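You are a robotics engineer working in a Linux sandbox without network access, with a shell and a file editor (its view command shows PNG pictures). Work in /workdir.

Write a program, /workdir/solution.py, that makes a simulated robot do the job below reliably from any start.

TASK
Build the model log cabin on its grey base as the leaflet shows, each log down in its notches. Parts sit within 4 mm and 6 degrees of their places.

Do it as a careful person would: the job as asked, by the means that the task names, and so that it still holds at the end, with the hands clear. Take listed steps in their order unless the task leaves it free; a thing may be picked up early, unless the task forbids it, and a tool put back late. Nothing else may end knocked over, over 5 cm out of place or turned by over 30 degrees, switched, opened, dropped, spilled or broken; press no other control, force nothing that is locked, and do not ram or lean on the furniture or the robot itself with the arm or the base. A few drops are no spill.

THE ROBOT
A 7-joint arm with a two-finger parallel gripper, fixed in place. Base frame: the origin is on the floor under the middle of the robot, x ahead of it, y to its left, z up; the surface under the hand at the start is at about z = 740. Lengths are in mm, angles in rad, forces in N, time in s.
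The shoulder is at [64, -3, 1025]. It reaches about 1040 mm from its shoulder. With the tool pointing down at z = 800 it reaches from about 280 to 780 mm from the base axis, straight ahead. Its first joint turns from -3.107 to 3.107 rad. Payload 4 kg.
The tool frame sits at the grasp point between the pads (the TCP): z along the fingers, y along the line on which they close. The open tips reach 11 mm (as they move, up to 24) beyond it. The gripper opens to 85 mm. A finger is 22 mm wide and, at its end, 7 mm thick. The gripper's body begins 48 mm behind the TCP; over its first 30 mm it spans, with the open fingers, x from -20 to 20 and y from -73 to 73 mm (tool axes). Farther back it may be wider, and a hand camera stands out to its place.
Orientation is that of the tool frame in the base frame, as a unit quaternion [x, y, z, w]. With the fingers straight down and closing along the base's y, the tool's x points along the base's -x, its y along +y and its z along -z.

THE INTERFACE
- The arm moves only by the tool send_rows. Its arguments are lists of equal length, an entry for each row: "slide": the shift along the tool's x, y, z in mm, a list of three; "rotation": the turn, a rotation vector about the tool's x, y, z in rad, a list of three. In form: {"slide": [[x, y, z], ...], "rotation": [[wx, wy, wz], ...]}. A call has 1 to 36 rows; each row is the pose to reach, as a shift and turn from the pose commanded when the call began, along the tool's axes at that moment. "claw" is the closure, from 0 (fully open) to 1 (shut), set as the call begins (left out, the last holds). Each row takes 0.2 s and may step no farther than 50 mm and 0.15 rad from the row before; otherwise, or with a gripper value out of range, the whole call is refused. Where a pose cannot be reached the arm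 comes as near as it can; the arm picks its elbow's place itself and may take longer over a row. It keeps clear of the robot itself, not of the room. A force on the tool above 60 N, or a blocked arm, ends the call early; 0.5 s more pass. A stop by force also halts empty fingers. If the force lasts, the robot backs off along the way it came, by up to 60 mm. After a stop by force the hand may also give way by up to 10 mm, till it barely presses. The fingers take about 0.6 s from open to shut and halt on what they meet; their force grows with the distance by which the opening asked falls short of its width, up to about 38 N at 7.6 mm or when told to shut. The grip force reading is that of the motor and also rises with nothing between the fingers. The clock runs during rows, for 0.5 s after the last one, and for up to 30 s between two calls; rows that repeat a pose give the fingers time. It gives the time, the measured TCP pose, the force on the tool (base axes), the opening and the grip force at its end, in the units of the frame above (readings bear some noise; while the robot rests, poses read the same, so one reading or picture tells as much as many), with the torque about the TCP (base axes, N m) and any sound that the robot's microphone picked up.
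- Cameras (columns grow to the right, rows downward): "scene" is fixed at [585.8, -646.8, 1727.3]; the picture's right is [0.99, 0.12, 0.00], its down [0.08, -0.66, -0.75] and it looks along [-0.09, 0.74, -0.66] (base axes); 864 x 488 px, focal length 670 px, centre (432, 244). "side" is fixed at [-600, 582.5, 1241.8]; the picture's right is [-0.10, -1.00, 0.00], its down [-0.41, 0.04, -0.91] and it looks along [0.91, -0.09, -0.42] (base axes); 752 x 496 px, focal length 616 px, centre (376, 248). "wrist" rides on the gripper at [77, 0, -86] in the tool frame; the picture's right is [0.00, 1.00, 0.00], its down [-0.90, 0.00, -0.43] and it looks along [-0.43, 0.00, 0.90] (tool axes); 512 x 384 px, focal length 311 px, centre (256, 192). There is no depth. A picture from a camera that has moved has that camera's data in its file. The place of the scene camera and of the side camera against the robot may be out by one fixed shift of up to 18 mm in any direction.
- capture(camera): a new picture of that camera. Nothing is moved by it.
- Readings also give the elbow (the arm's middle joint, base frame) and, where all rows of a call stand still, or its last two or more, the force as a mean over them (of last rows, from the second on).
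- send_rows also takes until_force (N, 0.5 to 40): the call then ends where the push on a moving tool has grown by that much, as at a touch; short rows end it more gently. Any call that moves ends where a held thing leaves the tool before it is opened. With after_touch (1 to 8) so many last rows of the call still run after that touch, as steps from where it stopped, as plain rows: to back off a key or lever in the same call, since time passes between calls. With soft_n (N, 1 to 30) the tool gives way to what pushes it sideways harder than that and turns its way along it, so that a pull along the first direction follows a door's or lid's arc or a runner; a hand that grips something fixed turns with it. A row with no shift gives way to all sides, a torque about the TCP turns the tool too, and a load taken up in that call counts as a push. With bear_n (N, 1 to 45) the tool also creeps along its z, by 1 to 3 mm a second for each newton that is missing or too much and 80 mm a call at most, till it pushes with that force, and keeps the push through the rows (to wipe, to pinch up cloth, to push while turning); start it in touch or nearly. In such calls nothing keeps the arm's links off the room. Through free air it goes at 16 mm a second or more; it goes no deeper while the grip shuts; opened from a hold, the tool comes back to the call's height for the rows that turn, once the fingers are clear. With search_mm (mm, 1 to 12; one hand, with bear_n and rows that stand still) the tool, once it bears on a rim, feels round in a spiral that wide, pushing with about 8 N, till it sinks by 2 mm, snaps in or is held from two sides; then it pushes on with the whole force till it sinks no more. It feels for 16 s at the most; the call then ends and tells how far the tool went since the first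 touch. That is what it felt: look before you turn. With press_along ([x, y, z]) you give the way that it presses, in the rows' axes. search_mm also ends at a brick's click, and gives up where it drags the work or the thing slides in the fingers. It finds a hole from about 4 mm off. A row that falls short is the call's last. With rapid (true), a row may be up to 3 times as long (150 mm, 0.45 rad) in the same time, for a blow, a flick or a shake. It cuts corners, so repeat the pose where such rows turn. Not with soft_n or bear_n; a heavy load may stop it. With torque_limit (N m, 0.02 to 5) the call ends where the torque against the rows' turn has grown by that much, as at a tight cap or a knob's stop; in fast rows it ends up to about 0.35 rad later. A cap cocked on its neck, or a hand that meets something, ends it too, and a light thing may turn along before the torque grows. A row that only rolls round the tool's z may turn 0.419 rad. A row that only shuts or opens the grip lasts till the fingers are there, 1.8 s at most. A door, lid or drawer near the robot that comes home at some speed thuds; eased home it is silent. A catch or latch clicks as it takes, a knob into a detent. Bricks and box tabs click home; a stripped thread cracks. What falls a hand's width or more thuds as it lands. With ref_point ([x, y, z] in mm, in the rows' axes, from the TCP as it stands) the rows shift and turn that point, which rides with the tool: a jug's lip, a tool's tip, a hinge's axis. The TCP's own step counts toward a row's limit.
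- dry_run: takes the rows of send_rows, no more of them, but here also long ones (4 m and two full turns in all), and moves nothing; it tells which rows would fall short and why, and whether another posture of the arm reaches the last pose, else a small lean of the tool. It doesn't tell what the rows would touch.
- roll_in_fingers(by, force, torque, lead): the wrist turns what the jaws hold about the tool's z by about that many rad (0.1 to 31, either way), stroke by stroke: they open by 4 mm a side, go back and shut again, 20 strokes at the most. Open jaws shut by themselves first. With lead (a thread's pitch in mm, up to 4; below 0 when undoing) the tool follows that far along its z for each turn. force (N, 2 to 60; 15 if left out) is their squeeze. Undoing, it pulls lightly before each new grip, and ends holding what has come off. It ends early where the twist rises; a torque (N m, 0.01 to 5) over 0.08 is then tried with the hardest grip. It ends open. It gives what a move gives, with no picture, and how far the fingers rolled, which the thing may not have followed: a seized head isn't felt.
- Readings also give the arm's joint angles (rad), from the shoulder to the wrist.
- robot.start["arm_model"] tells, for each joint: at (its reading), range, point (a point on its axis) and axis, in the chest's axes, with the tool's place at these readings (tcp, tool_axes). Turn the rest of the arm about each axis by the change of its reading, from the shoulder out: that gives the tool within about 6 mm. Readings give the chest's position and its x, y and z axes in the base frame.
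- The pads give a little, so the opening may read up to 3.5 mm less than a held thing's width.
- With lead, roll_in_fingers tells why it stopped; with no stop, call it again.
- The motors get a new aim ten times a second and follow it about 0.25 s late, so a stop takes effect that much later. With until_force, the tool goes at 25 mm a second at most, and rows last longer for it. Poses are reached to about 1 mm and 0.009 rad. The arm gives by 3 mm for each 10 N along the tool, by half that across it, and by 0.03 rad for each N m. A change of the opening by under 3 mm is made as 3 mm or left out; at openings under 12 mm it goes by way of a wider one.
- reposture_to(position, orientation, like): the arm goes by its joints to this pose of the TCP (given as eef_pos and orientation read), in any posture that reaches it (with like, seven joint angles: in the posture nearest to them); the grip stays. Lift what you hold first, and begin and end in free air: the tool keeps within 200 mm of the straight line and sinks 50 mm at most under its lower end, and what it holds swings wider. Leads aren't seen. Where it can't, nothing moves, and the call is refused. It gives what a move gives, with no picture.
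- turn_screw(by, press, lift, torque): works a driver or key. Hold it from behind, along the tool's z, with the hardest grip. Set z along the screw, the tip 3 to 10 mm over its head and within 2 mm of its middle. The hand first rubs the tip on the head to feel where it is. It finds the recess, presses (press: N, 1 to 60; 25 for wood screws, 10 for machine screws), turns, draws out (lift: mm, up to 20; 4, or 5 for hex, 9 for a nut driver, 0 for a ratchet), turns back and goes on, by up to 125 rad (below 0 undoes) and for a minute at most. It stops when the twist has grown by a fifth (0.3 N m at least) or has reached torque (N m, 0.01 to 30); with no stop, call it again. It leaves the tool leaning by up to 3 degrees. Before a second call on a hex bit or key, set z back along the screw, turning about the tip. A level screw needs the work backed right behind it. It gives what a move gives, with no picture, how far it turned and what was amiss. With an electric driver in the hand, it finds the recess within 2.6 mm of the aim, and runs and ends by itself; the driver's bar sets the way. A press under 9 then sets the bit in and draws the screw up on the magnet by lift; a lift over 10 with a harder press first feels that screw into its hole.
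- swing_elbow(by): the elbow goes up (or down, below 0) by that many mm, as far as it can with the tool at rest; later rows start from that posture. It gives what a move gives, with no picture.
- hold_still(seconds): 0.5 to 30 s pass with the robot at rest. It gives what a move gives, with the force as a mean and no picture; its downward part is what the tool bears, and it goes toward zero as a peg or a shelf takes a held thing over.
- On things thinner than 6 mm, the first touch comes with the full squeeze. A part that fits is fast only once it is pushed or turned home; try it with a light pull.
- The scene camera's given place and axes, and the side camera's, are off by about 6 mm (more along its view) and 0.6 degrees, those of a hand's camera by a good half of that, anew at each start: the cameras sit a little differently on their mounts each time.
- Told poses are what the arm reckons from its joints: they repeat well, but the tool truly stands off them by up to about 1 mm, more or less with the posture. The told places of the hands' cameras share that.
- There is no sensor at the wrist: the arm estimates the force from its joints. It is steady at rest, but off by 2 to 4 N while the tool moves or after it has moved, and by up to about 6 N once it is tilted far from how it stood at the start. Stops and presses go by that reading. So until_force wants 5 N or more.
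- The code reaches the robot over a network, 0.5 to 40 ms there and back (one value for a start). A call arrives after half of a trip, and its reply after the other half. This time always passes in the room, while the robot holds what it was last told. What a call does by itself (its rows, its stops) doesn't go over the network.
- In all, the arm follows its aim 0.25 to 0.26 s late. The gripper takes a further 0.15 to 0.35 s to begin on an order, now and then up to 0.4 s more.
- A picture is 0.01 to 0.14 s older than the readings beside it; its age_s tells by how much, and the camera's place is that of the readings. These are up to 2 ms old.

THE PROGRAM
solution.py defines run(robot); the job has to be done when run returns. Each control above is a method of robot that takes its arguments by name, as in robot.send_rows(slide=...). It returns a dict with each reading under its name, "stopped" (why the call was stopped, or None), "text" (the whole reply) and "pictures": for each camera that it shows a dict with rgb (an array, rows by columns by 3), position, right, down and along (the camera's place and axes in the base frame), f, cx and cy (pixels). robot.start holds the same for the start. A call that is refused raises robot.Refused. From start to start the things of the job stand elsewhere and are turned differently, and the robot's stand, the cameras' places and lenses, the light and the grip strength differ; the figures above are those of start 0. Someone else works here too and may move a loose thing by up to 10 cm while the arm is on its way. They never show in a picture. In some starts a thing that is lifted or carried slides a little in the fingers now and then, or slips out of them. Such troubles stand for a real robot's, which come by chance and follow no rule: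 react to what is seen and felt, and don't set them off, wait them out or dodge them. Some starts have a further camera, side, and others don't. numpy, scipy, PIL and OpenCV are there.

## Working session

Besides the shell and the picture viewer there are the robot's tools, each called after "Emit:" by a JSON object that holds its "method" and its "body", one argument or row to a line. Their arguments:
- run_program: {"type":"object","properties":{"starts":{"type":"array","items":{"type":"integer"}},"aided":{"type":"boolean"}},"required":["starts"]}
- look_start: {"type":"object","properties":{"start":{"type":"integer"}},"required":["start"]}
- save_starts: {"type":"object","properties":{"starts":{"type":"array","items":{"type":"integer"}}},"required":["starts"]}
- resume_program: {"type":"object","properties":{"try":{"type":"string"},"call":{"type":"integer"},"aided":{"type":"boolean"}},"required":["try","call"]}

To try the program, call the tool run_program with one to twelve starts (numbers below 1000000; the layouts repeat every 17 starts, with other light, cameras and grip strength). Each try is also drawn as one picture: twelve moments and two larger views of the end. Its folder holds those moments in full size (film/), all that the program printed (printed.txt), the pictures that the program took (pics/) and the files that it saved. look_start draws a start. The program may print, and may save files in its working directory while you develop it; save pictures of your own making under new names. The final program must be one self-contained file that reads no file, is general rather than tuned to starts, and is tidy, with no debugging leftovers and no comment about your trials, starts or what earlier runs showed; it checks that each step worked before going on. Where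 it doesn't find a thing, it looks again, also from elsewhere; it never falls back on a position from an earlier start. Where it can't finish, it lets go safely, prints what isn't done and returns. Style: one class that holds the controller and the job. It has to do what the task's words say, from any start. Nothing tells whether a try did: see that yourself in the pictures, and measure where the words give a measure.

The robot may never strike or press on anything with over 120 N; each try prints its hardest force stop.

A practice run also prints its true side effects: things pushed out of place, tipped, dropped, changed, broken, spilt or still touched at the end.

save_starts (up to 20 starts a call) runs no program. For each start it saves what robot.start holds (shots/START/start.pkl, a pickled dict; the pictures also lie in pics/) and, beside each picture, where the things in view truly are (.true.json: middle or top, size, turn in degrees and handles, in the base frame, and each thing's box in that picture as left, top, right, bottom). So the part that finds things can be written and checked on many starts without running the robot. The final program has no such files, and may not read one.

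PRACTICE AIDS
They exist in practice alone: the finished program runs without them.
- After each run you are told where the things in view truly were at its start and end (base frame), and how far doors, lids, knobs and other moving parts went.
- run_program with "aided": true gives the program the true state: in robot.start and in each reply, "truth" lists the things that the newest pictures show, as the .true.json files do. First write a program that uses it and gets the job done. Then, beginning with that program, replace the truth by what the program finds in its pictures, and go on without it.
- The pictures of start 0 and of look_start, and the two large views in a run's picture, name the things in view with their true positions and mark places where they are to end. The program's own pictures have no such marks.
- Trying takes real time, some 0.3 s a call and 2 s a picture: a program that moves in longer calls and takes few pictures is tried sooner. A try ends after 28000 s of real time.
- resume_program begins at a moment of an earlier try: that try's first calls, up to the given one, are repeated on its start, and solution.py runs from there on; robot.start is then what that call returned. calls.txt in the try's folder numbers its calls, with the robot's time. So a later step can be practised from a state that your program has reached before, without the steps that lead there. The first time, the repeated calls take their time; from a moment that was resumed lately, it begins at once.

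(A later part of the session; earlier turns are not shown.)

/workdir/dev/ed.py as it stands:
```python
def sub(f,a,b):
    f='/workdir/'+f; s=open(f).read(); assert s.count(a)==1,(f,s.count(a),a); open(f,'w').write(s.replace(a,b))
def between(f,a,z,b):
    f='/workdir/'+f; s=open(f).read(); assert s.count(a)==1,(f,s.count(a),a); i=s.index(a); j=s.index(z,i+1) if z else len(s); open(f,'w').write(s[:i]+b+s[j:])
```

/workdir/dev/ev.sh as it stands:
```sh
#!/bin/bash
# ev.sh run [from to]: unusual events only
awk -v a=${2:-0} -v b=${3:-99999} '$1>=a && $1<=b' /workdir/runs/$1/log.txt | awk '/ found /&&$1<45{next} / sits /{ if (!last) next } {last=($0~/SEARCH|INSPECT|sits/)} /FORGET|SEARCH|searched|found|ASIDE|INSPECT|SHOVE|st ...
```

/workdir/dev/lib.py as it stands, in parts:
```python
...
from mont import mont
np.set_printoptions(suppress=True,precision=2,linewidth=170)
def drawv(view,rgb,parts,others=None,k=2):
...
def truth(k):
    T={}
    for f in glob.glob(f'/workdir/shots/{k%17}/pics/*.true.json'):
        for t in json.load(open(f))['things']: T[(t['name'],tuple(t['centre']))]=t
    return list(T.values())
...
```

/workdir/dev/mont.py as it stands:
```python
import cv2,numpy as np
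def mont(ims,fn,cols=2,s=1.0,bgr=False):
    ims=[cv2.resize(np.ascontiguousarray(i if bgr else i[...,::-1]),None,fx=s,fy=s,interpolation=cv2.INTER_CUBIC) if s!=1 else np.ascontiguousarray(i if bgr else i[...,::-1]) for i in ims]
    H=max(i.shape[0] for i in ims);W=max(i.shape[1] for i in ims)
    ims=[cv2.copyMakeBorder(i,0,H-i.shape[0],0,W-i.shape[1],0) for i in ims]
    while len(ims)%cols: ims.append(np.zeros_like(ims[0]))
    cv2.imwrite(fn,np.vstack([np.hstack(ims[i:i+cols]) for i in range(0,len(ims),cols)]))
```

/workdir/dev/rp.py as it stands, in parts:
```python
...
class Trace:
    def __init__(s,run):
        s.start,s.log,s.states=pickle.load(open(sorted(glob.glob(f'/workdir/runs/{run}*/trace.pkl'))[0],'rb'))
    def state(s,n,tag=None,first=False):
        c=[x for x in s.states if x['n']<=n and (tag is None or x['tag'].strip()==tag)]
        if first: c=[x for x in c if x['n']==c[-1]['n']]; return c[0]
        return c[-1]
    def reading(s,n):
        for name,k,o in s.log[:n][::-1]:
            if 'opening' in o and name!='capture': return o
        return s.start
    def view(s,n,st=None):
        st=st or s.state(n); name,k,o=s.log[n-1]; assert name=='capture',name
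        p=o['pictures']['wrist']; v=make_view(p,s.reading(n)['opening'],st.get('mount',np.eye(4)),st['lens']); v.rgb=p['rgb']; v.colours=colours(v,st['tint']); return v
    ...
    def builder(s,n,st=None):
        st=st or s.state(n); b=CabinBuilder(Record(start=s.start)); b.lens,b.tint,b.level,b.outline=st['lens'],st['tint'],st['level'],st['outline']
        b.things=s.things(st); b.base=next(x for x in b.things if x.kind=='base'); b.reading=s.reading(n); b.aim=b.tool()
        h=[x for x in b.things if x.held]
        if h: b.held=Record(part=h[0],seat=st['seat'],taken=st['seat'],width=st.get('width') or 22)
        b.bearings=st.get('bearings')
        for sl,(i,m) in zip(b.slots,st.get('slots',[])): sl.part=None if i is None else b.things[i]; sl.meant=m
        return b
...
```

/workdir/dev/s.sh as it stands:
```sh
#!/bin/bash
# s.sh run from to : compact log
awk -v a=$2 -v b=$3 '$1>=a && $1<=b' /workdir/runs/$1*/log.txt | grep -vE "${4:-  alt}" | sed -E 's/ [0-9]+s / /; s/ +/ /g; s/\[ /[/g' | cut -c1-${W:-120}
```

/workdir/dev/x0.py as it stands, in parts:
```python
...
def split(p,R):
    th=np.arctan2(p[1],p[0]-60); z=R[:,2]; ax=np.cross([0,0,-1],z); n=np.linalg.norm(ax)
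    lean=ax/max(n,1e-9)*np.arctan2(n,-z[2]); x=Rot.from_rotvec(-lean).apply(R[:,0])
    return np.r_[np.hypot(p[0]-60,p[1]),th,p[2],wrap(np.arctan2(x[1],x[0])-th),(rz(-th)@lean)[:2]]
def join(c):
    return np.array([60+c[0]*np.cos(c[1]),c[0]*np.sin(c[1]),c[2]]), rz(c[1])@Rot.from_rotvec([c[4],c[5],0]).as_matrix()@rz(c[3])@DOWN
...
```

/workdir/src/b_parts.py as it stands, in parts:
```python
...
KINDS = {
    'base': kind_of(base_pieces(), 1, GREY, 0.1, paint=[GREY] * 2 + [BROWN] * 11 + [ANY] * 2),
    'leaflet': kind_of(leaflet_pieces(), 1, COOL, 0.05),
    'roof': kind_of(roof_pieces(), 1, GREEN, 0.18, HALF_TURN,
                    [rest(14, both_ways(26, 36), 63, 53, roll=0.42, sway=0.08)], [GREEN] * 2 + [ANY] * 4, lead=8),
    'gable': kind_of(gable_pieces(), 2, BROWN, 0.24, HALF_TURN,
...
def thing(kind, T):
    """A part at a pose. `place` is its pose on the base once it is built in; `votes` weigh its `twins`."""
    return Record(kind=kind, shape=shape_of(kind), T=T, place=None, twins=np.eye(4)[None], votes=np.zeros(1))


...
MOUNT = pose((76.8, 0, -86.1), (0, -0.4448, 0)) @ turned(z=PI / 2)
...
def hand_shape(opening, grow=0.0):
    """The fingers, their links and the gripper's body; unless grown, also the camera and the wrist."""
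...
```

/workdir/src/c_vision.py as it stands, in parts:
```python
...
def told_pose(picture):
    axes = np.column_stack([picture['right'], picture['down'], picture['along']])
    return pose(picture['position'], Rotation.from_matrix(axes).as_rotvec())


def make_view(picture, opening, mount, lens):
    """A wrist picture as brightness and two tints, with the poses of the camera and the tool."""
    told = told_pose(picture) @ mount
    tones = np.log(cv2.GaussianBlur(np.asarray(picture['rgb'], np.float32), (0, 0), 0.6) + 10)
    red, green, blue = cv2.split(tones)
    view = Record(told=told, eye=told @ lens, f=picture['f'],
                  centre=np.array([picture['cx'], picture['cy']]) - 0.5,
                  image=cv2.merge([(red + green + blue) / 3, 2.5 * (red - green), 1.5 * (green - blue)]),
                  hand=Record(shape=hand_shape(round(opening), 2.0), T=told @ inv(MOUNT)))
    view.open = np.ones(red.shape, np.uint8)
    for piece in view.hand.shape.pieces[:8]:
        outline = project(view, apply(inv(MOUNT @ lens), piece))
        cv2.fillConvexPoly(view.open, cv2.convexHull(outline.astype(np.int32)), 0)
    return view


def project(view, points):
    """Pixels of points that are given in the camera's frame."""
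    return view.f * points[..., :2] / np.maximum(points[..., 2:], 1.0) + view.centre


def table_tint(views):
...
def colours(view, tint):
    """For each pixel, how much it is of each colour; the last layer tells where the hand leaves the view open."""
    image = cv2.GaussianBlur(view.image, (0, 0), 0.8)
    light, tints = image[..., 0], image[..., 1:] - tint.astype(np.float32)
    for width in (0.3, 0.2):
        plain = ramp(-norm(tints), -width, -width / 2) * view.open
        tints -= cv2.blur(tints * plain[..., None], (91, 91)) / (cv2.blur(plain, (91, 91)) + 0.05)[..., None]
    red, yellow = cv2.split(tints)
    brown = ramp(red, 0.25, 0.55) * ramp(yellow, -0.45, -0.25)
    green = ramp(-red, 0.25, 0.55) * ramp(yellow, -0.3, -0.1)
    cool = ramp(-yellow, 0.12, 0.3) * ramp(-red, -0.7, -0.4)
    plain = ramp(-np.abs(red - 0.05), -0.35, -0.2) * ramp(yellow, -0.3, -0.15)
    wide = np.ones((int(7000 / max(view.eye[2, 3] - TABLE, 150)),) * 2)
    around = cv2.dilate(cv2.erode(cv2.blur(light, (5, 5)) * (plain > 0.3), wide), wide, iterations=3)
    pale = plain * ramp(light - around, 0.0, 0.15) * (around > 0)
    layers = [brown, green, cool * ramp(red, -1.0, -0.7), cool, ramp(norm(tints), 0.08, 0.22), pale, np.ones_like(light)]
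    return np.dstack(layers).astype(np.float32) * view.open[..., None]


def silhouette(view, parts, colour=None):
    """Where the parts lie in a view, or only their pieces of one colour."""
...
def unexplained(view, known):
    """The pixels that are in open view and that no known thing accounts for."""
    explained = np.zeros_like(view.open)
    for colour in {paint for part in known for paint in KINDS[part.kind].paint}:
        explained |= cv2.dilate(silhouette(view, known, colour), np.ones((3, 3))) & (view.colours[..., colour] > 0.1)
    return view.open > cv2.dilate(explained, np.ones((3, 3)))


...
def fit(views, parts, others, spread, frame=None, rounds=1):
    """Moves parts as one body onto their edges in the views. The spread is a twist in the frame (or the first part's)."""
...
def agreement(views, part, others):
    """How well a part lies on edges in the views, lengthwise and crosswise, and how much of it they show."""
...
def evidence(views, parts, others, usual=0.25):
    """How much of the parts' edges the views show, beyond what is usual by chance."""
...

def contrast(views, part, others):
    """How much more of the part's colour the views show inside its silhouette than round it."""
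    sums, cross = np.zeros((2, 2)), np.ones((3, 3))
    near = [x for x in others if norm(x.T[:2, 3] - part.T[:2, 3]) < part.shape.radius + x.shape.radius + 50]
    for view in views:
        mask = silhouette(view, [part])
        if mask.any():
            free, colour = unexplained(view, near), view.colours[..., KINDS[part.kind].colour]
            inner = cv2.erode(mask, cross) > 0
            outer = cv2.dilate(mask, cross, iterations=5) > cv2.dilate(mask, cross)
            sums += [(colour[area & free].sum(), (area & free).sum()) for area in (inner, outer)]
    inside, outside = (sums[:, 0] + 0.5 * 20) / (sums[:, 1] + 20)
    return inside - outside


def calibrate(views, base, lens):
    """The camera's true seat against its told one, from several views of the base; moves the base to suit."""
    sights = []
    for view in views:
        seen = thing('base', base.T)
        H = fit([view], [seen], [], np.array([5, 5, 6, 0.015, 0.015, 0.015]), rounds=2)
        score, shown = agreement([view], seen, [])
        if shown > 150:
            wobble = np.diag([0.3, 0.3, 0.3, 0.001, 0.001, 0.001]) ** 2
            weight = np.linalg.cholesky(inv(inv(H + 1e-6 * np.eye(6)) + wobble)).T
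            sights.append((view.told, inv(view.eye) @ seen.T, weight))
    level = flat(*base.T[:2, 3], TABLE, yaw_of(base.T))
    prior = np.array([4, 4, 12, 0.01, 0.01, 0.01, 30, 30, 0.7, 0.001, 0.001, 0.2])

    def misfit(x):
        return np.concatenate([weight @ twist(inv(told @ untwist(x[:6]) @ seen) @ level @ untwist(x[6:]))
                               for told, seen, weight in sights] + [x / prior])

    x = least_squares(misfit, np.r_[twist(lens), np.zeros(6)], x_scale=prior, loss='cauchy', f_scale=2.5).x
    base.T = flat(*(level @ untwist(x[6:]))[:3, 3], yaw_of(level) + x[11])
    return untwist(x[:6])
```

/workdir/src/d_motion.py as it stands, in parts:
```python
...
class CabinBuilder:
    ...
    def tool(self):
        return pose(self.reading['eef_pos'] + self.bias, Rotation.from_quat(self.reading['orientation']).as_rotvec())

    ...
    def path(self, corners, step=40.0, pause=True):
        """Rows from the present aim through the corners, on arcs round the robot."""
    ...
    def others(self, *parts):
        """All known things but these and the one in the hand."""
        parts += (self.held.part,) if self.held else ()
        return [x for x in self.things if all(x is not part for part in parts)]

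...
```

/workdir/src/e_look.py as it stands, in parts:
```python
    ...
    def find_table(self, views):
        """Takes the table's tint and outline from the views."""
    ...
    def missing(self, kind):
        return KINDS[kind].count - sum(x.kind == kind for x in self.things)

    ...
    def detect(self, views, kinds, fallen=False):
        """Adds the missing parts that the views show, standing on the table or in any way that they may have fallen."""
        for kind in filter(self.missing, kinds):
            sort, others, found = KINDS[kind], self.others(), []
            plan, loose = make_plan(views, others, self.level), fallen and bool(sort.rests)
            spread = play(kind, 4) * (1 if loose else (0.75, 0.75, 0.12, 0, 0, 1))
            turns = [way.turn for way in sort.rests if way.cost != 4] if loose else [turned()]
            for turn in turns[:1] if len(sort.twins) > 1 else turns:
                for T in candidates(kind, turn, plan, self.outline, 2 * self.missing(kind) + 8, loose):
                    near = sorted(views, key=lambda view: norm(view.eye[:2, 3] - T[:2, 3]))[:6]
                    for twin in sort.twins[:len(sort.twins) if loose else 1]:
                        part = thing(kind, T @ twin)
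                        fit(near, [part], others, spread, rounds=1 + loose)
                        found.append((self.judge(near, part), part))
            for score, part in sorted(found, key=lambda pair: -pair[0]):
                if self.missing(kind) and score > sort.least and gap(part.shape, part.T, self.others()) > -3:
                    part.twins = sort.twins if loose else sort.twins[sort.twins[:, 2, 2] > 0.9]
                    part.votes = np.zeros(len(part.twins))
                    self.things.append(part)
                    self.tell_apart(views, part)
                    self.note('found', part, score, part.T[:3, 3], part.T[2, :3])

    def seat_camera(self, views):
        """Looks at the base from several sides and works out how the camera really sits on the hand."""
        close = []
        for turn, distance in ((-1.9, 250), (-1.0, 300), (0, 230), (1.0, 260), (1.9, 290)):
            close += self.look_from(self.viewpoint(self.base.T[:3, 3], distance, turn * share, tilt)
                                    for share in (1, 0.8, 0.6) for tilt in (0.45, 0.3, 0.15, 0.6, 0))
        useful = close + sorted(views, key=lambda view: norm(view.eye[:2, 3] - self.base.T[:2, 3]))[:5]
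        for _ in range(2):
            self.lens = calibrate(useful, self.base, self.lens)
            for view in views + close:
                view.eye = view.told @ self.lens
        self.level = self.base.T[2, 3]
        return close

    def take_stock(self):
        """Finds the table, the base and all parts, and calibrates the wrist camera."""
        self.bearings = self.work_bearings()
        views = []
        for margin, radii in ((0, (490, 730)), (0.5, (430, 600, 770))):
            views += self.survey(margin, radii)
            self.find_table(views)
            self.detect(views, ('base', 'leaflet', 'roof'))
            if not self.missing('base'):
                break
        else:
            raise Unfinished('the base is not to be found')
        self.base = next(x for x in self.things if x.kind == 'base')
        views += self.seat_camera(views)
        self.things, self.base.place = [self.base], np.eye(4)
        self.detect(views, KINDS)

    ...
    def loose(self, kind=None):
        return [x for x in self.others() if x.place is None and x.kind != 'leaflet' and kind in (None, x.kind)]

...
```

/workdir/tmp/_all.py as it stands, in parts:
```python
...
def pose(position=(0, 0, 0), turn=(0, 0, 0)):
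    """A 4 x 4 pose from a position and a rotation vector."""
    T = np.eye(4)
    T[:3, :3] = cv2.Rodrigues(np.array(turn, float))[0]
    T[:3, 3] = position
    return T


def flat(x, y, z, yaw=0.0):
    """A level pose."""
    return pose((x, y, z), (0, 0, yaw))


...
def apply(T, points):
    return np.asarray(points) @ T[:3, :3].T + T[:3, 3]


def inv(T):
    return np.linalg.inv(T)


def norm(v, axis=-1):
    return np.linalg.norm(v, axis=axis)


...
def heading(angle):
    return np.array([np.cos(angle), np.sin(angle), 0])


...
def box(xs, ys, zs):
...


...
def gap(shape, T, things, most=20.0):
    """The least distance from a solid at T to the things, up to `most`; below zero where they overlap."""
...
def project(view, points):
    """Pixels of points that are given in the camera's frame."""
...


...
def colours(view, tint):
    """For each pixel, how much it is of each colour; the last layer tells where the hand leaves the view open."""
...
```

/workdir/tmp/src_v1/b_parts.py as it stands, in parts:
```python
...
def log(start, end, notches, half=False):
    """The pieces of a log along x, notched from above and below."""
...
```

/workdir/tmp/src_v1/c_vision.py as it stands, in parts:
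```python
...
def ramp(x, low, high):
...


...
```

```bash
cd /workdir && for s in 8 11 13; do echo == $s; dev/ev.sh 012_start$s | head -30; done
```

```text
== 8
45 found leaflet 0.17 [800.96 77.68 738.73] [0. -0. 1.]
45 found roof 0.54 [627.93 353.39 738.99] [-0. -0. 1.]
45 found gable 0.56 [725.22 -132.36 749.73] [0. 0. 1.]
45 found gable 0.55 [577.14 -446.81 749.92] [0. 0. 1.]
45 found long log 0.56 [380.28 -112.62 749.85] [0. 0. 1.]
45 found long log 0.54 [577.13 -141.33 750. ] [-0. -0. 1.]
45 found long log 0.54 [421.75 -150.79 749.77] [0. 0. 1.]
45 found long log 0.47 [524.35 -149.87 749.99] [-0. -0. 1.]
45 found cross log 0.65 [388.99 209.07 749.87] [-0. 0. 1.]
45 found cross log 0.59 [438. 332.2 749.96] [0. -0. 1.]
45 found cross log 0.59 [613.39 527.23 750.01] [-0. -0. 1.]
45 found cross log 0.59 [409.89 472.3 750.01] [0. 0. 1.]
45 found cross log 0.58 [416.24 381.44 750.15] [-0. -0. 1.]
45 found cross log 0.55 [482.66 608.15 749.85] [-0. -0. 1.]
45 found short log 0.62 [468.42 -233.03 749.78] [0. -0. 1.]
45 found short log 0.61 [566.38 -317.15 749.86] [0. -0. 1.]
45 found short log 0.59 [725.79 4.29 749.91] [-0. -0. 1.]
45 found short log 0.58 [374.82 -356. 750. ] [0. -0. 1.]
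45 found beam 0.2 [327.81 -133.23 744.74] [0. 0. 1.]
45 found door 0.35 [425.81 -9.64 765.89] [-0. -0. 1.]
100 SEARCH 27 ['chimney']
100 found chimney 0.3 [357.62 78.59 762.08] [-0.14 0.02 0.99]
100 searched []
124 stop 22: the held thing left the to err [-0.18 -0.51 0.04 -0.1 -0.15 0.15] F [-2.2, 0.1, 2.5] op
124 FORGET cross log [576.01 171.49 794.36]
133 SEARCH 4 ['cross log']
133 found cross log 0.57 [559.25 178.28 772.06] [0.07 0.02 1. ]
133 searched []
133 INSPECT
175 FORGET short log [726.15 4.6 749.97]
== 11
47 found leaflet 0.16 [783.93 68.1 738.93] [0. 0. 1.]
47 found roof 0.54 [699.19 485.68 739.56] [-0. -0. 1.]
47 found gable 0.47 [465.13 646.58 750.12] [0. -0. 1.]
47 found gable 0.46 [707.95 -165.79 749.96] [-0. 0. 1.]
47 found long log 0.58 [465.75 -201.96 750.13] [-0. 0. 1.]
47 found long log 0.52 [374.42 -192.06 749.97] [-0. 0. 1.]
47 found long log 0.5 [587.03 -180.78 750.19] [-0. -0. 1.]
47 found long log 0.47 [524.56 -148.56 750.21] [0. 0. 1.]
47 found cross log 0.6 [485.51 531.02 750.43] [-0. -0. 1.]
47 found cross log 0.57 [547.73 267.68 750.17] [-0. -0. 1.]
47 found cross log 0.56 [472.98 442.6 750.02] [-0. 0. 1.]
47 found cross log 0.55 [493. 332.59 750.24] [-0. -0. 1.]
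47 found cross log 0.55 [491.96 395.88 750.08] [0. 0. 1.]
47 found cross log 0.3 [651.96 -167.81 750.01] [-0. -0. 1.]
47 found short log 0.59 [539.61 -337.42 749.98] [0. -0. 1.]
47 found short log 0.58 [411.57 -392.86 749.94] [-0. -0. 1.]
47 found short log 0.56 [800.88 -205.54 749.96] [-0. 0. 1.]
47 found short log 0.55 [639.16 -385.34 750.06] [0. 0. 1.]
47 found beam 0.21 [387.28 103.2 744.89] [-0. -0. 1.]
47 found door 0.22 [482.31 -53.42 765.94] [-0. -0. 1.]
47 found chimney 0.43 [443.38 88.51 758.88] [0. -0. 1.]
193 FORGET gable [707.95 -165.79 749.96]
201 SEARCH 4 ['gable']
201 FORGET cross log [652.86 -166.83 750.07]
201 found gable 0.51 [745.57 -166.14 751.72] [-0.01 0.99 -0.11]
201 found cross log 0.33 [679.5 -167.14 751.13] [0. 0.99 -0.13]
201 searched []
201 grip short log False 7.11 0.18 27
206 stop 7: the force on the tool chang err [0.1 4.74 -9.79 -0.46 0.18 -0.14] F [-1.5, -0.8, 3.2] op
208 FORGET short log [800.88 -205.98 750.03]
== 13
45 found leaflet 0.15 [661.68 532.35 739.27] [-0. -0. 1.]
45 found roof 0.57 [297.3 707.29 740.26] [-0. 0. 1.]
45 found gable 0.43 [822.49 146.92 750.24] [0. -0. 1.]
45 found gable 0.4 [798.15 293.57 750.28] [0. 0. 1.]
45 found long log 0.52 [678.28 213.85 750.38] [0. -0. 1.]
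45 found long log 0.51 [493.04 116.89 750.3 ] [0. -0. 1.]
45 found long log 0.46 [534.89 131.9 750.38] [0. 0. 1.]
45 found long log 0.46 [579.52 194.94 750.65] [0. -0. 1.]
45 found cross log 0.51 [77.84 623.77 750.21] [-0. 0. 1.]
45 found cross log 0.47 [-4.77 690.83 750.43] [0. 0. 1.]
45 found cross log 0.46 [195.56 513.3 750.44] [0. -0. 1.]
45 found cross log 0.46 [141.31 532.83 750.34] [-0. -0. 1.]
45 found cross log 0.44 [204.44 449.69 750.4 ] [-0. -0. 1.]
45 found cross log 0.42 [253.91 422.46 750.38] [-0. 0. 1.]
45 found short log 0.52 [893.16 91.14 750.27] [-0. -0. 1.]
45 found short log 0.52 [635.71 7.95 750.32] [0. 0. 1.]
45 found short log 0.5 [789.37 -63.37 750.43] [-0. 0. 1.]
45 found short log 0.47 [661.2 -110.61 750.28] [0. -0. 1.]
45 found door 0.18 [380.44 232.27 766.21] [0. -0. 1.]
45 found chimney 0.33 [622.66 352.94 759.18] [-0. 0. 1.]
100 SEARCH 27 ['beam']
100 searched ['beam']
167 SEARCH 33 ['beam']
167 searched ['beam']
239 SEARCH 27 ['beam']
239 searched ['beam']
306 SEARCH 33 ['beam']
306 found beam 0.14 [300.98 322.86 745.87] [-0. 0.15 0.99]
306 searched []
374 FORGET long log [535.32 131.27 750.54]
```

```bash
cd /workdir && sed -i 's|/ found /&&$1<45{next}|/ grip /{g=1} !g{next}|' dev/ev.sh && dev/ev.sh 012_start8 170 | head -60
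```

```text
175 FORGET short log [726.15 4.6 749.97]
184 SEARCH 4 ['short log']
184 found short log 0.59 [690.7 42.2 749.45] [0.01 -0.01 1. ]
184 searched []
222 stop 3: the held thing left the too err [-0.08 -0.33 -0.38 0.02 -0.09 0.01] F [-1.5, -1.5, -0.7]
222 FORGET long log [577.4 -141.41 785.59]
231 SEARCH 4 ['long log']
231 found long log 0.46 [591.39 -142.22 750.69] [-0. 0.01 1. ]
231 searched []
231 INSPECT
322 FORGET long log [421.9 -151.41 750.41]
330 SEARCH 4 ['long log']
330 found long log 0.49 [422.06 -150.78 750.11] [-0. 0. 1.]
330 searched []
332 FORGET long log [422.06 -150.78 750.11]
340 SEARCH 4 ['long log']
340 found long log 0.5 [422.04 -150.73 750.15] [-0. 0.01 1. ]
340 searched []
342 FORGET long log [422.04 -150.73 750.15]
350 SEARCH 4 ['long log']
350 found long log 0.48 [422.04 -150.94 750.4 ] [-0. 0.01 1. ]
350 searched []
352 FORGET long log [422.04 -150.94 750.4 ]
360 SEARCH 4 ['long log']
360 found long log 0.47 [422.02 -150.94 750.73] [0. 0.01 1. ]
360 searched []
362 FORGET long log [422.02 -150.94 750.73]
370 SEARCH 4 ['long log']
370 found long log 0.49 [422.07 -150.81 750.23] [-0. 0.01 1. ]
370 searched []
372 FORGET long log [422.07 -150.81 750.23]
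380 SEARCH 4 ['long log']
380 found long log 0.49 [422.11 -150.85 750.45] [-0. 0.01 1. ]
380 searched []
382 FORGET long log [422.11 -150.85 750.45]
390 SEARCH 4 ['long log']
390 found long log 0.46 [422.18 -150.74 750.96] [0. 0.01 1. ]
390 searched []
392 FORGET long log [422.18 -150.74 750.96]
400 SEARCH 4 ['long log']
400 found long log 0.49 [421.99 -150.73 750.21] [-0. 0.01 1. ]
400 searched []
402 FORGET long log [421.99 -150.73 750.21]
410 SEARCH 4 ['long log']
410 found long log 0.5 [422.08 -150.77 750.32] [-0. 0.01 1. ]
410 searched []
412 FORGET long log [422.08 -150.77 750.32]
420 SEARCH 4 ['long log']
420 found long log 0.48 [422.18 -150.85 750.6 ] [0. 0.01 1. ]
420 searched []
422 FORGET long log [422.18 -150.85 750.6 ]
430 SEARCH 4 ['long log']
430 found long log 0.47 [422.08 -150.81 750.71] [-0. 0.01 1. ]
430 searched []
432 FORGET long log [422.08 -150.81 750.71]
440 SEARCH 4 ['long log']
440 found long log 0.48 [422.05 -150.78 750.84] [-0. 0.01 1. ]
440 searched []
442 FORGET long log [422.05 -150.78 750.84]
450 SEARCH 4 ['long log']
```

```bash
cd /workdir/dev && ./ev.sh 012_start11 200 | head -24; python rp.py 012_start11 1.3 195 199
```

```text
201 grip short log False 7.11 0.18 27
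206 stop 7: the force on the tool chang err [0.1 4.74 -9.79 -0.46 0.18 -0.14] F [-1.5, -0.8, 3.2] op
208 FORGET short log [800.88 -205.98 750.03]
216 SEARCH 4 ['short log']
216 found short log 0.5 [803.8 -208.28 750.33] [0. 0.01 1. ]
216 searched []
222 FORGET short log [803.91 -208.39 750.34]
230 SEARCH 4 ['short log']
230 found short log 0.51 [806.2 -209.73 750.17] [0.02 -0.01 1. ]
230 searched []
232 FORGET cross log [679.28 -166.73 751.14]
240 SEARCH 4 ['cross log']
240 found cross log 0.32 [679.87 -166.89 751.73] [0. 0.99 -0.12]
240 searched []
243 FORGET cross log [679.87 -166.89 751.73]
251 SEARCH 4 ['cross log']
251 found cross log 0.32 [679.65 -167.05 751.69] [0. 0.99 -0.12]
251 searched []
253 FORGET cross log [679.65 -167.05 751.69]
261 SEARCH 4 ['cross log']
261 found cross log 0.33 [679.59 -166.96 751. ] [-0. 0.99 -0.12]
261 searched []
264 FORGET cross log [679.59 -166.96 751. ]
272 SEARCH 4 ['cross log']
```

View /workdir/tmp/o.png

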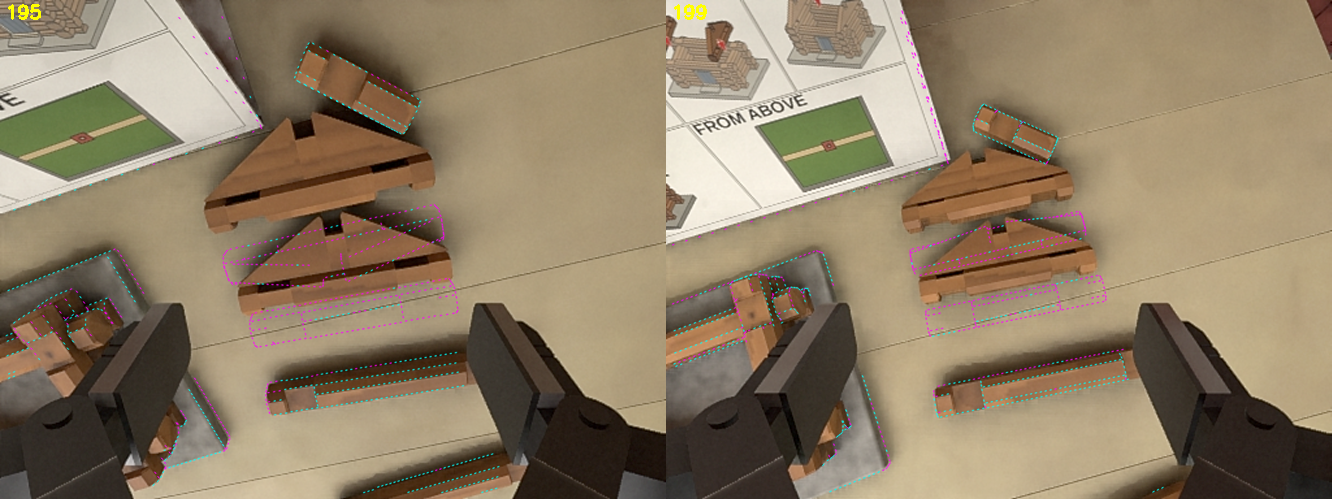

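```bash
cd /workdir/dev && ./ev.sh 012_start13 370 | head -24; cat > stock.py <<'E'
from rp import *
def stock(run):
    t=Trace(run); st=next(x for x in t.states if x['tag'].strip()in('grip','SEARCH')); first=next(x for x in t.states if x['tag']=='found' and x['n']>35 or x is st)
    b=t.builder(first['n'],first); ns=[n for n in range(1,first['n']+1) if t.log[n-1][0]=='capture' and 'wrist' in t.log[n-1][2]['pictures']]
    V=[t.view(n,first) for n in ns]; b.things=[b.base]; b.note=lambda *a:None
    return t,b,V
E
cat > t21.py <<'E'
from stock import *
t,b,V=stock(sys.argv[1]); p=np.array([float(sys.argv[2]),float(sys.argv[3]),745.])
V=sorted(V,key=lambda v:norm(v.eye[:2,3]-p[:2]))[:4]; ims=[]
for v in V:
    u=project(v,apply(inv(v.eye),p)).astype(int); x,y=np.clip(u-(100,100),0,(312,184))
    a=v.rgb[y:y+200,x:x+200]; c=(v.colours[y:y+200,x:x+200][...,[0,4,5]]*255).astype(np.uint8); ims.append(cv2.resize(np.vstack([a,c]),None,fx=1.6,fy=1.6))
cv2.imwrite('/workdir/tmp/o.png',np.hstack(ims)[...,::-1])
E
python t21.py 012_start13 301 323
```

```text
374 FORGET long log [535.32 131.27 750.54]
382 SEARCH 4 ['long log']
382 found long log 0.41 [536.39 132.74 749.85] [0. -0.14 0.99]
382 searched []
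398 FORGET long log [517.54 459.05 775.76]
406 SEARCH 4 ['long log']
406 searched []
414 stop 11: the held thing left the to err [-48.63 -71.27 6.01 0.03 0.01 -1.03] F [0.9, 0.9, -0.2] 
414 FORGET cross log [352.59 505.06 811.09]
423 SEARCH 4 ['cross log']
423 found cross log 0.5 [327.24 509.29 751.2 ] [0.01 -0.01 1. ]
423 searched []
423 INSPECT
570 stop 15: the held thing left the to err [-161.24 -90.32 37.41 -2.13 3.92 93.84] F [3.1, 0.6, -1.
570 FORGET long log [554.63 277.8 816.38]
579 SEARCH 4 ['long log']
579 found long log 0.54 [558.51 257.95 752.08] [0. 0.7 0.72]
579 searched []
579 INSPECT
637 FORGET beam [300.97 322.57 746.07]
645 SEARCH 4 ['beam']
645 searched ['beam']
700 SEARCH 27 ['beam']
700 found beam 0.12 [869.5 441.5 747.78] [-0.02 0.01 1. ]
```

View /workdir/tmp/o.png

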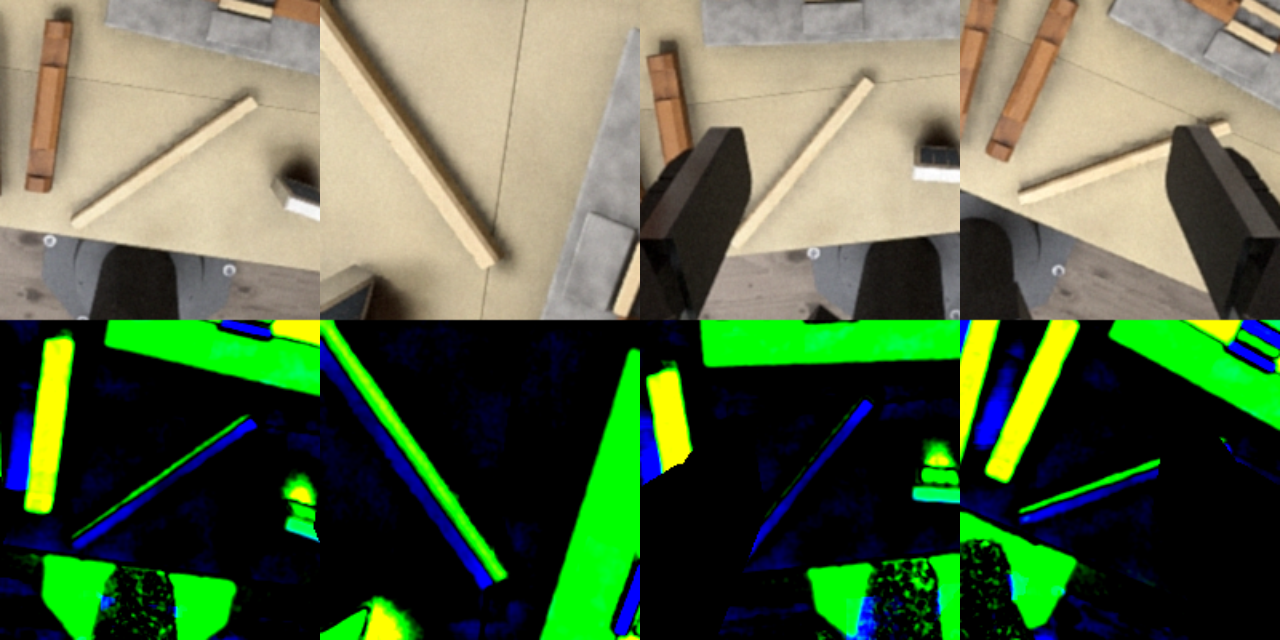

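```bash
cd /workdir/dev && cat > t22.py <<'E'
from stock import *
import os
out={}
for run in sorted(os.listdir('/workdir/runs')):
    if run[:3]<'008' or not os.path.exists(f'/workdir/runs/{run}/trace.pkl'): continue
    k=int(run.split('start')[1])
    if k in out: continue
    try: t,b,V=stock(run)
    except Exception as e: print(run,'fail',repr(e)[:60]); continue
    Ts=[T for st in t.states for kind,T,h,p in st['things'] if kind=='beam' and st['n']>35]
    if not Ts: print(run,'no beam'); continue
    beam=thing('beam',Ts[0]); out[k]=1; V=sorted(V,key=lambda v:norm(v.eye[:2,3]-beam.T[:2,3]))[:6]
    R=[]
    for v in V:
        im=cv2.GaussianBlur(v.image,(0,0),.8); row=[]
        for y,z in ((0,6),(6,0),(-6,0),(10,-6),(-10,-6),(30,-6),(-30,-6)):
            P=apply(inv(v.eye)@beam.T,box(np.linspace(-85,85,30),[y],[z])); u=project(v,P).round().astype(int); ok=(u>=0).all(1)&(u<(512,384)).all(1); u=u[ok]; u=u[v.open[u[:,1],u[:,0]]>0]
            e=apply(inv(beam.T),v.eye[:3,3]); vis=len(u)>8 and not (y==6 and e[1]<60) and not (y==-6 and e[1]>-60) and not (abs(y)==10 and e[1]*y<0)
            row.append(np.median(im[u[:,1],u[:,0]],0) if vis else np.full(3,np.nan))
        row=np.array(row); tab=row[5] if not row[6][0]>row[5][0] else row[6]
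        R.append(np.r_[tab[0],row[0]-tab,np.nanmean(row[1:3],0)-tab,np.nanmean(row[3:5],0)-tab])
    print(k,np.nanmedian(R,0))
E
python t22.py 2>&1 | grep -v Warn | grep -v "R.append\|return" | head -30
```

```text
0 [ 5.01  0.16  0.09  0.   -0.86  0.26  0.16 -0.92  0.08  0.03]
1 [ 5.07  0.17  0.1   0.01 -0.85  0.38  0.19 -0.85  0.11 -0.  ]
2 [ 5.11  0.12  0.1   0.   -0.93  0.36  0.23 -0.61  0.05 -0.01]
3 [ 5.02  0.15  0.1  -0.01 -0.94  0.34  0.2  -0.95  0.09 -0.03]
10 [ 5.19  0.13  0.09  0.01 -0.81  0.34  0.2  -0.94  0.12 -0.01]
4 [ 5.14  0.15  0.07  0.01 -0.59  0.28  0.16 -1.01  0.14  0.04]
5 [ 5.21  0.17  0.09 -0.01 -0.6   0.24  0.1  -0.8   0.07 -0.01]
7 [ 5.06  0.13  0.09  0.01 -0.42  0.17  0.08 -0.98  0.1   0.02]
8 [ 4.73  0.35  0.09  0.02 -1.05  0.56  0.34 -0.77  0.1  -0.02]
9 [ 4.79  0.14  0.03 -0.   -0.71  0.24  0.15 -0.94  0.13  0.01]
11 [ 4.99  0.2   0.1   0.   -0.97  0.42  0.25 -1.    0.15 -0.02]
12 [ 5.29  0.14  0.06  0.01 -0.74  0.28  0.15 -0.85  0.1   0.01]
13 [ 5.35  0.07  0.03  0.   -0.69  0.22  0.16 -0.3   0.04 -0.  ]
```

```bash
cd /workdir/dev && python - <<'E'
from ed import *
sub('src/c_vision.py','ramp(light - around, 0.0, 0.15)','ramp(light - around, -0.01, 0.08)')
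sub('src/e_look.py','''            for score, part in sorted(found, key=lambda pair: -pair[0]):
''','''            self.note('tried', kind, *[round(pair[0], 2) for pair in sorted(found, key=lambda pair: -pair[0])[:8]])
            for score, part in sorted(found, key=lambda pair: -pair[0]):
''')
E
cat > t23.py <<'E'
from stock import *
import os
from multiprocessing import Pool
def one(run):
    t,b,V=stock(run); k=int(run.split('start')[1]); L=[]; F=[]
    def note(tag,*a):
        if tag=='found':
            part=a[0]; F.append((part.kind,a[1],part))
        else: L.append(a)
    b.note=note; b.detect(V,KINDS); tr=truth(k); s=f'{run[2:]:10}'
    for kind in KINDS:
        sc=[x[1] for x in F if x[0]==kind]
        if kind=='base': continue
        bad=[x for x in F if x[0]==kind and ('log' in kind or kind=='door') and not any(kind in y['name'] and norm(np.array(y['centre'][:2])-x[2].T[:2,3])<4 for y in tr)]
        s+=f' {kind[:3]} {min(sc) if sc else 0:.2f}'+('!'*b.missing(kind))+('?'*len(bad))
        if kind in('beam','chimney','door'): s+='('+' '.join(f'{x:.2f}'[1:] for a in L if a[0]==kind for x in a[2:3])+')'
    E=[]
    for kind,sc,p in F:
        if kind in('gable','cross log'):
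            o=b.others(p); near=sorted(V,key=lambda v:norm(v.eye[:2,3]-p.T[:2,3]))[:6]; E.append(evidence(near,[thing('gable',p.T)],o)-evidence(near,[thing('cross log',p.T)],o))
    return s+' g '+' '.join(f'{e:.0f}' for e in E[:2])+f' c {max(E[2:]):.0f}'
if __name__=='__main__':
    runs=[r for r in sorted(os.listdir('/workdir/runs')) if r[:3] in sys.argv[1].split(',') or r in sys.argv[1:]]
    for s in Pool(2).imap(one,runs): print(s,flush=True)
E
time python t23.py 009,012 008_start2 008_start3 2>&1 | tail -20
```

```text
Still running in the background as job /tmp/bash_jobs.1000/5802622ffd3a (pid 4896).
```

```bash
ps aux | grep t23 | head; free -m; cat /tmp/bash_jobs.1000/5802622ffd3a/stdout
```

```text
agent     4931  0.0  0.0   4320  2676 ?        S    02:09   0:00 grep t23
               total        used        free      shared  buff/cache   available
Mem:            3984        1331        1999          13         885        2652
Swap:              0           0           0
```

```bash
kill -- -$(cat /tmp/bash_jobs.1000/5802622ffd3a/pid); cd /workdir/dev && sed -i '1s/^/import os; os.environ["OMP_NUM_THREADS"]=os.environ["OPENBLAS_NUM_THREADS"]="1"\n/' lib.py && sed -i 's/^np.set_printoptions/cv2.setNumThreads(0); np.set_printoptions/' lib.py && time timeout 500 python t23.py 012 > ../tmp/t23.txt 2>&1; cat ../tmp/t23.txt
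```

```text
2_start0   lea 0.09 roo 0.61 gab 0.50 lon 0.52 cro 0.53 sho 0.50 bea 0.24(.07) doo 0.29(.03) chi 0.49(.49) g 59 87 c -28
2_start11  lea 0.17 roo 0.54 gab 0.46 lon 0.47 cro 0.30? sho 0.56 bea 0.21(.05) doo 0.22(.07) chi 0.43(.41) g 69 -62 c 83
2_start12  lea 0.12 roo 0.62 gab 0.50 lon 0.52 cro 0.54 sho 0.50 bea 0.29(.06) doo 0.28(.05) chi 0.36(.34) g 58 55 c -92
2_start13  lea 0.11 roo 0.57 gab 0.40 lon 0.46 cro 0.42 sho 0.47 bea 0.20(.03) doo 0.17(.04) chi 0.33(.32) g 56 59 c -58
2_start8   lea 0.17 roo 0.55 gab 0.56 lon 0.47 cro 0.55 sho 0.60 bea 0.20(.07) doo 0.35(.07) chi 0.50(.50) g 62 119 c -68
2_start9   lea 0.11 roo 0.51 gab 0.47 lon 0.49 cro 0.51 sho 0.51 bea 0.18(.08) doo 0.26(.19) chi 0.48(.47) g 71 66 c -66bash: kill: (-4896) - No such process

real	2m55.647s
user	5m28.240s
sys	0m5.283s
```

```bash
cd /workdir/dev && grep -E "found|SEARCH" ../runs/012_start12/log.txt | sed -n 20,27p | cut -c1-100;  grep -E "found" ../runs/012_start8/log.txt | sed -n 22,26p | cut -c1-100; cat > t24.py <<'E'
from stock import *
t,b,V=stock(sys.argv[1]); st=[s for s in t.states if s['tag']=='found' and s['n']<50][-1]; b=t.builder(st['n'],st); print(len(V),st['n'],[k for k in KINDS if b.missing(k)])
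b.note=lambda tag,*a: print(tag,*[getattr(x,'kind',x) for x in a]); b.detect(V,KINDS)
E
python t24.py 012_start8
```

```text
41 132s found short log 0.54 [736.84 413.65 750.23] [ 0. -0.  1.]
41 132s found short log 0.5 [654.09   7.71 750.24] [0. 0. 1.]
41 142s found beam 0.27 [391.84 292.79 745.44] [ 0. -0.  1.]
41 154s found door 0.28 [435.49 331.38 766.21] [ 0. -0.  1.]
90 195s SEARCH 24 ['chimney']
90 227s found chimney 0.36 [292.07 372.55 760.59] [-0.04  0.01  1.  ]
185 325s SEARCH 4 ['long log']
185 343s found long log 0.5 [762.3  204.86 750.88] [0. 1. 0.]
45 158s found beam 0.2 [ 327.81 -133.23  744.74] [0. 0. 1.]
45 168s found door 0.35 [425.81  -9.64 765.89] [-0. -0.  1.]
100 256s found chimney 0.3 [357.62  78.59 762.08] [-0.14  0.02  0.99]
133 305s found cross log 0.57 [559.25 178.28 772.06] [0.07 0.02 1.  ]
184 372s found short log 0.59 [690.7   42.2  749.45] [ 0.01 -0.01  1.  ]
21 45 ['chimney']
tried chimney 0.5 0.5 0.17 0.04 0.04 0.0 0.0 0.0
found chimney 0.5043739810531827 [355.12  77.38 758.8 ] [-0. -0.  1.]
```

```bash
cd /workdir/dev && diff <(cat ../src/[a-y]_*.py) ../runs/012_start8/solution.py | head -12; sed -i 's/ramp(light - around, -0.01, 0.08)/ramp(light - around, 0.0, 0.15)/' ../src/c_vision.py; python t24.py 012_start8; sed -i 's/ramp(light - around, 0.0, 0.15)/ramp(light - around, -0.01, 0.08)/' ../src/c_vision.py; sed -n 1,8p ../runs/012_start8/log.txt | cut -c1-100;  grep -n "^4[5-9] \|^5[0-9] " ../runs/012_start8/log.txt | tail -5 | cut -c1-120
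```

```text
442c442
<     pale = plain * ramp(light - around, -0.01, 0.08) * (around > 0)
---
>     pale = plain * ramp(light - around, 0.0, 0.15) * (around > 0)
1045d1044
<             self.note('tried', kind, *[round(pair[0], 2) for pair in sorted(found, key=lambda pair: -pair[0])[:8]])
1519a1519,1570
> 
> 
> import pickle, time, sys, traceback
> np.set_printoptions(suppress=True, precision=2, linewidth=200)
> class Spy:
21 45 ['chimney']
tried chimney 0.5 0.5 0.17 0.04 0.04 0.0 0.0 0.0
found chimney 0.5043739810531827 [355.12  77.38 758.8 ] [-0. -0.  1.]
0 0s start
34 34s found base 0.15 [563.52 103.21 739.71] [0. 0. 1.]
34 41s found leaflet 0.2 [796.21  82.68 739.91] [-0.  0.  1.]
34 48s found roof 0.24 [623.78 354.17 739.69] [-0. -0.  1.]
37 54s   elbow 1333.9 1362.0 1366.93 0.37 None
45 83s found leaflet 0.17 [800.96  77.68 738.73] [ 0. -0.  1.]
45 100s found roof 0.54 [627.93 353.39 738.99] [-0. -0.  1.]
45 112s found gable 0.56 [ 725.22 -132.36  749.73] [0. 0. 1.]
21:45 145s found short log 0.61 [ 566.38 -317.15  749.86] [ 0. -0.  1.]
22:45 145s found short log 0.59 [725.79   4.29 749.91] [-0. -0.  1.]
23:45 146s found short log 0.58 [ 374.82 -356.    750.  ] [ 0. -0.  1.]
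24:45 158s found beam 0.2 [ 327.81 -133.23  744.74] [0. 0. 1.]
25:45 168s found door 0.35 [425.81  -9.64 765.89] [-0. -0.  1.]
```

```bash
cd /workdir/dev && python - <<'E'
from ed import *
between('src/c_vision.py','def make_view(','def project(','''def make_view(picture, opening, mount, lens):
    """A wrist picture as brightness and two tints, with the poses of the camera and the tool."""
    told = told_pose(picture) @ mount
    tones = np.log(cv2.GaussianBlur(np.asarray(picture['rgb'], np.float32), (0, 0), 0.6) + 10)
    red, green, blue = cv2.split(tones)
    view = Record(told=told, f=picture['f'], centre=np.array([picture['cx'], picture['cy']]) - 0.5,
                  image=cv2.merge([(red + green + blue) / 3, 2.5 * (red - green), 1.5 * (green - blue)]),
                  hand=Record(shape=hand_shape(round(opening), 2.0), T=told @ inv(MOUNT)))
    set_lens(view, lens)
    return view


def set_lens(view, lens):
    """Puts a view's camera at its true seat, and marks where the fingers leave the view open."""
    view.eye, view.open = view.told @ lens, np.ones(view.image.shape[:2], np.uint8)
    for piece in view.hand.shape.pieces[:8]:
        outline = project(view, apply(inv(MOUNT @ lens), piece))
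        cv2.fillConvexPoly(view.open, cv2.convexHull(outline.astype(np.int32)), 0)


''')
sub('src/e_look.py','''                view.eye = view.told @ self.lens
''','''                set_lens(view, self.lens)
''')
sub('src/e_look.py','''        views += self.seat_camera(views)
''','''        views += self.seat_camera(views)
        self.find_table(views)
''')
between('src/c_vision.py','def contrast(','def calibrate(','''def colour_shares(views, part, others):
    """How much of the part's colour the views show inside its silhouette, and how much round it."""
    sums, cross = np.zeros((2, 2)), np.ones((3, 3))
    near = [x for x in others if norm(x.T[:2, 3] - part.T[:2, 3]) < part.shape.radius + x.shape.radius + 50]
    for view in views:
        mask = silhouette(view, [part])
        if mask.any():
            free, colour = unexplained(view, near), view.colours[..., KINDS[part.kind].colour]
            inner = cv2.erode(mask, cross) > 0
            outer = cv2.dilate(mask, cross, iterations=5) > cv2.dilate(mask, cross)
            sums += [(colour[area & free].sum(), (area & free).sum()) for area in (inner, outer)]
    return (sums[:, 0] + 0.5 * 20) / (sums[:, 1] + 20)


def contrast(views, part, others):
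    return np.subtract(*colour_shares(views, part, others))


''')
E
cat > t25.py <<'E'
from rp import *
from multiprocessing import Pool
def one(run):
    t=Trace(run); R=[]; rng=np.random.default_rng(1)
    ns=[n for n in range(50,len(t.log)) if t.log[n-1][0]=='capture' and t.reading(n)['opening']>0 and t.state(n)['seat'] is None and t.state(n-1)['tag']=='grip']
    for n in ns[:22]:
        st=t.state(n-1); b=t.builder(n-1,st); v=t.view(n,st)
        for p in b.loose():
            o=b.others(p); T=p.T
            for case in (0,1,2):
                p.T=T if case==0 else T@pose((rng.choice([-1,1])*rng.uniform(15,60),0,0)) if case==1 else flat(*(heading(rng.uniform(0,7))*rng.uniform(15,70)))@T
                if case and (gap(p.shape,p.T,o)<0 or rng.random()<.4): continue
                sh=agreement([v],p,o)[1]/len(p.shape.points)
                if sh<.3:
                    if case==0: break
                    continue
                fit([v],[p],o,np.array([2,2,.5,.004,.004,2.5/p.shape.radius]),flat(*p.T[:3,3]))
                R.append((run,n,p.kind,case,sh,agreement([v],p,o)[0],*colour_shares([v],p,o)))
            p.T=T
    return R
if __name__=='__main__':
    R=sum(Pool(2).map(one,sys.argv[1:]),[]); pickle.dump(R,open('../tmp/t25.pkl','wb'))
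    for kind in KINDS:
        for case in (0,1,2):
            A=np.array([r[4:] for r in R if r[2]==kind and r[3]==case])
            if len(A): 
                q=(0,3,50) if case==0 else (50,90,100)
                print(f'{kind:9}',case,len(A),'agr',np.percentile(A[:,1],q),'in',np.percentile(A[:,2],q),'prod',np.percentile(A[:,1]*A[:,2],q),'old',np.percentile(A[:,1]*(A[:,2]-A[:,3]),q))
E
time timeout 550 python t25.py 012_start0 012_start8 012_start9 012_start11 012_start12 012_start13
```

```text
roof      0 2 agr [0.66 0.66 0.66] in [0.8  0.8  0.82] prod [0.54 0.54 0.54] old [0.53 0.53 0.54]
roof      2 2 agr [0.11 0.12 0.12] in [0.56 0.62 0.63] prod [0.06 0.07 0.08] old [0.01 0.01 0.02]
gable     0 29 agr [0.17 0.32 0.48] in [0.69 0.91 0.97] prod [0.11 0.3  0.48] old [0.03 0.26 0.44]
gable     1 5 agr [0.11 0.16 0.19] in [0.72 0.81 0.82] prod [0.09 0.09 0.09] old [0.05 0.07 0.07]
gable     2 1 agr [0.13 0.13 0.13] in [0.19 0.19 0.19] prod [0.02 0.02 0.02] old [-0.04 -0.04 -0.04]
long log  0 79 agr [0.32 0.46 0.57] in [0.82 0.89 0.98] prod [0.26 0.46 0.55] old [0.04 0.11 0.38]
long log  1 36 agr [0.24 0.41 0.64] in [0.94 0.99 1.  ] prod [0.23 0.37 0.61] old [0.11 0.29 0.59]
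long log  2 29 agr [0.09 0.16 0.24] in [0.07 0.57 0.99] prod [0.01 0.07 0.24] old [-0.01  0.02  0.07]
cross log 0 78 agr [0.37 0.44 0.55] in [0.87 0.9  0.96] prod [0.36 0.42 0.54] old [0.12 0.13 0.52]
cross log 1 31 agr [0.18 0.33 0.46] in [0.76 0.87 0.94] prod [0.12 0.28 0.36] old [0.11 0.26 0.33]
cross log 2 36 agr [0.12 0.17 0.28] in [0.12 0.73 0.9 ] prod [0.01 0.12 0.25] old [-0.    0.07  0.23]
short log 0 48 agr [0.06 0.39 0.51] in [0.   0.92 0.97] prod [0.   0.37 0.5 ] old [-0.    0.3   0.48]
short log 1 24 agr [0.18 0.27 0.3 ] in [0.5  0.84 0.94] prod [0.11 0.17 0.28] old [0.07 0.1  0.17]
short log 2 20 agr [0.08 0.14 0.23] in [0.08 0.69 0.76] prod [0.   0.09 0.16] old [-0.    0.05  0.11]
beam      0 7 agr [0.28 0.33 0.62] in [0.35 0.35 0.6 ] prod [0.1  0.12 0.4 ] old [0.02 0.03 0.34]
beam      1 2 agr [0.28 0.32 0.33] in [0.66 0.78 0.81] prod [0.19 0.25 0.27] old [0.18 0.24 0.26]
beam      2 2 agr [0.17 0.18 0.18] in [0.05 0.08 0.09] prod [0.01 0.01 0.01] old [-0.04 -0.01 -0.01]
door      0 3 agr [0.43 0.44 0.53] in [0.51 0.52 0.64] prod [0.22 0.23 0.34] old [0.22 0.23 0.33]
door      1 1 agr [0.12 0.12 0.12] in [0.24 0.24 0.24] prod [0.03 0.03 0.03] old [0.02 0.02 0.02]
door      2 1 agr [0.04 0.04 0.04] in [0.01 0.01 0.01] prod [0. 0. 0.] old [-0. -0. -0.]
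chimney   0 11 agr [0.4  0.4  0.57] in [0.41 0.48 0.85] prod [0.25 0.25 0.43] old [0.14 0.16 0.4 ]
chimney   1 2 agr [0.1  0.13 0.13] in [0.35 0.49 0.53] prod [0.04 0.06 0.07] old [0.   0.01 0.01]
chimney   2 3 agr [0.08 0.13 0.14] in [0.32 0.4  0.43] prod [0.03 0.04 0.04] old [-0. -0. -0.]
real	0m15.987s
user	0m27.541s
sys	0m1.597s
```

```bash
cd /workdir/dev && W=150 ./s.sh 012_start12 168 186 | head -14; python rp.py 012_start12 1.3 173 179 >/dev/null
```

```text
168 held 0.52 [-0.15 0.03 -0. -0.01 -0. 0.03]
168 down 0.0 0.0 1.13 1.13 1.15
171 cabin [-0.04 -0.01 0.16 -0. 0.01 -0.05] 0.46 401.55
171 sits short log 0.59 [-0.79 1.08 -0.45 3.04 0.04 -0.4 ] 1.08
171 grip long log True 0.26 0.0 32
175 send stopped in row 7: the force on the tool chang err [0.07 -2.43 -10.98 0.66 0.1 -0.18] F [0.2, -1.5, -0.1] open 32.0
177 send None err [-0.23 -1.52 -2.04 -0.01 -0.01 -0.01] F [0.5, 0.0, 1.8] open 32.0
177 FORGET long log [698.75 239.51 751.01]
185 SEARCH 4 ['long log']
185 found long log 0.5 [762.3 204.86 750.88] [0. 1. 0.]
185 searched []
185 grip long log True 0.25 0.0 32
186 elbow 1318.1 1335.0 1338.73 0.24 None
```

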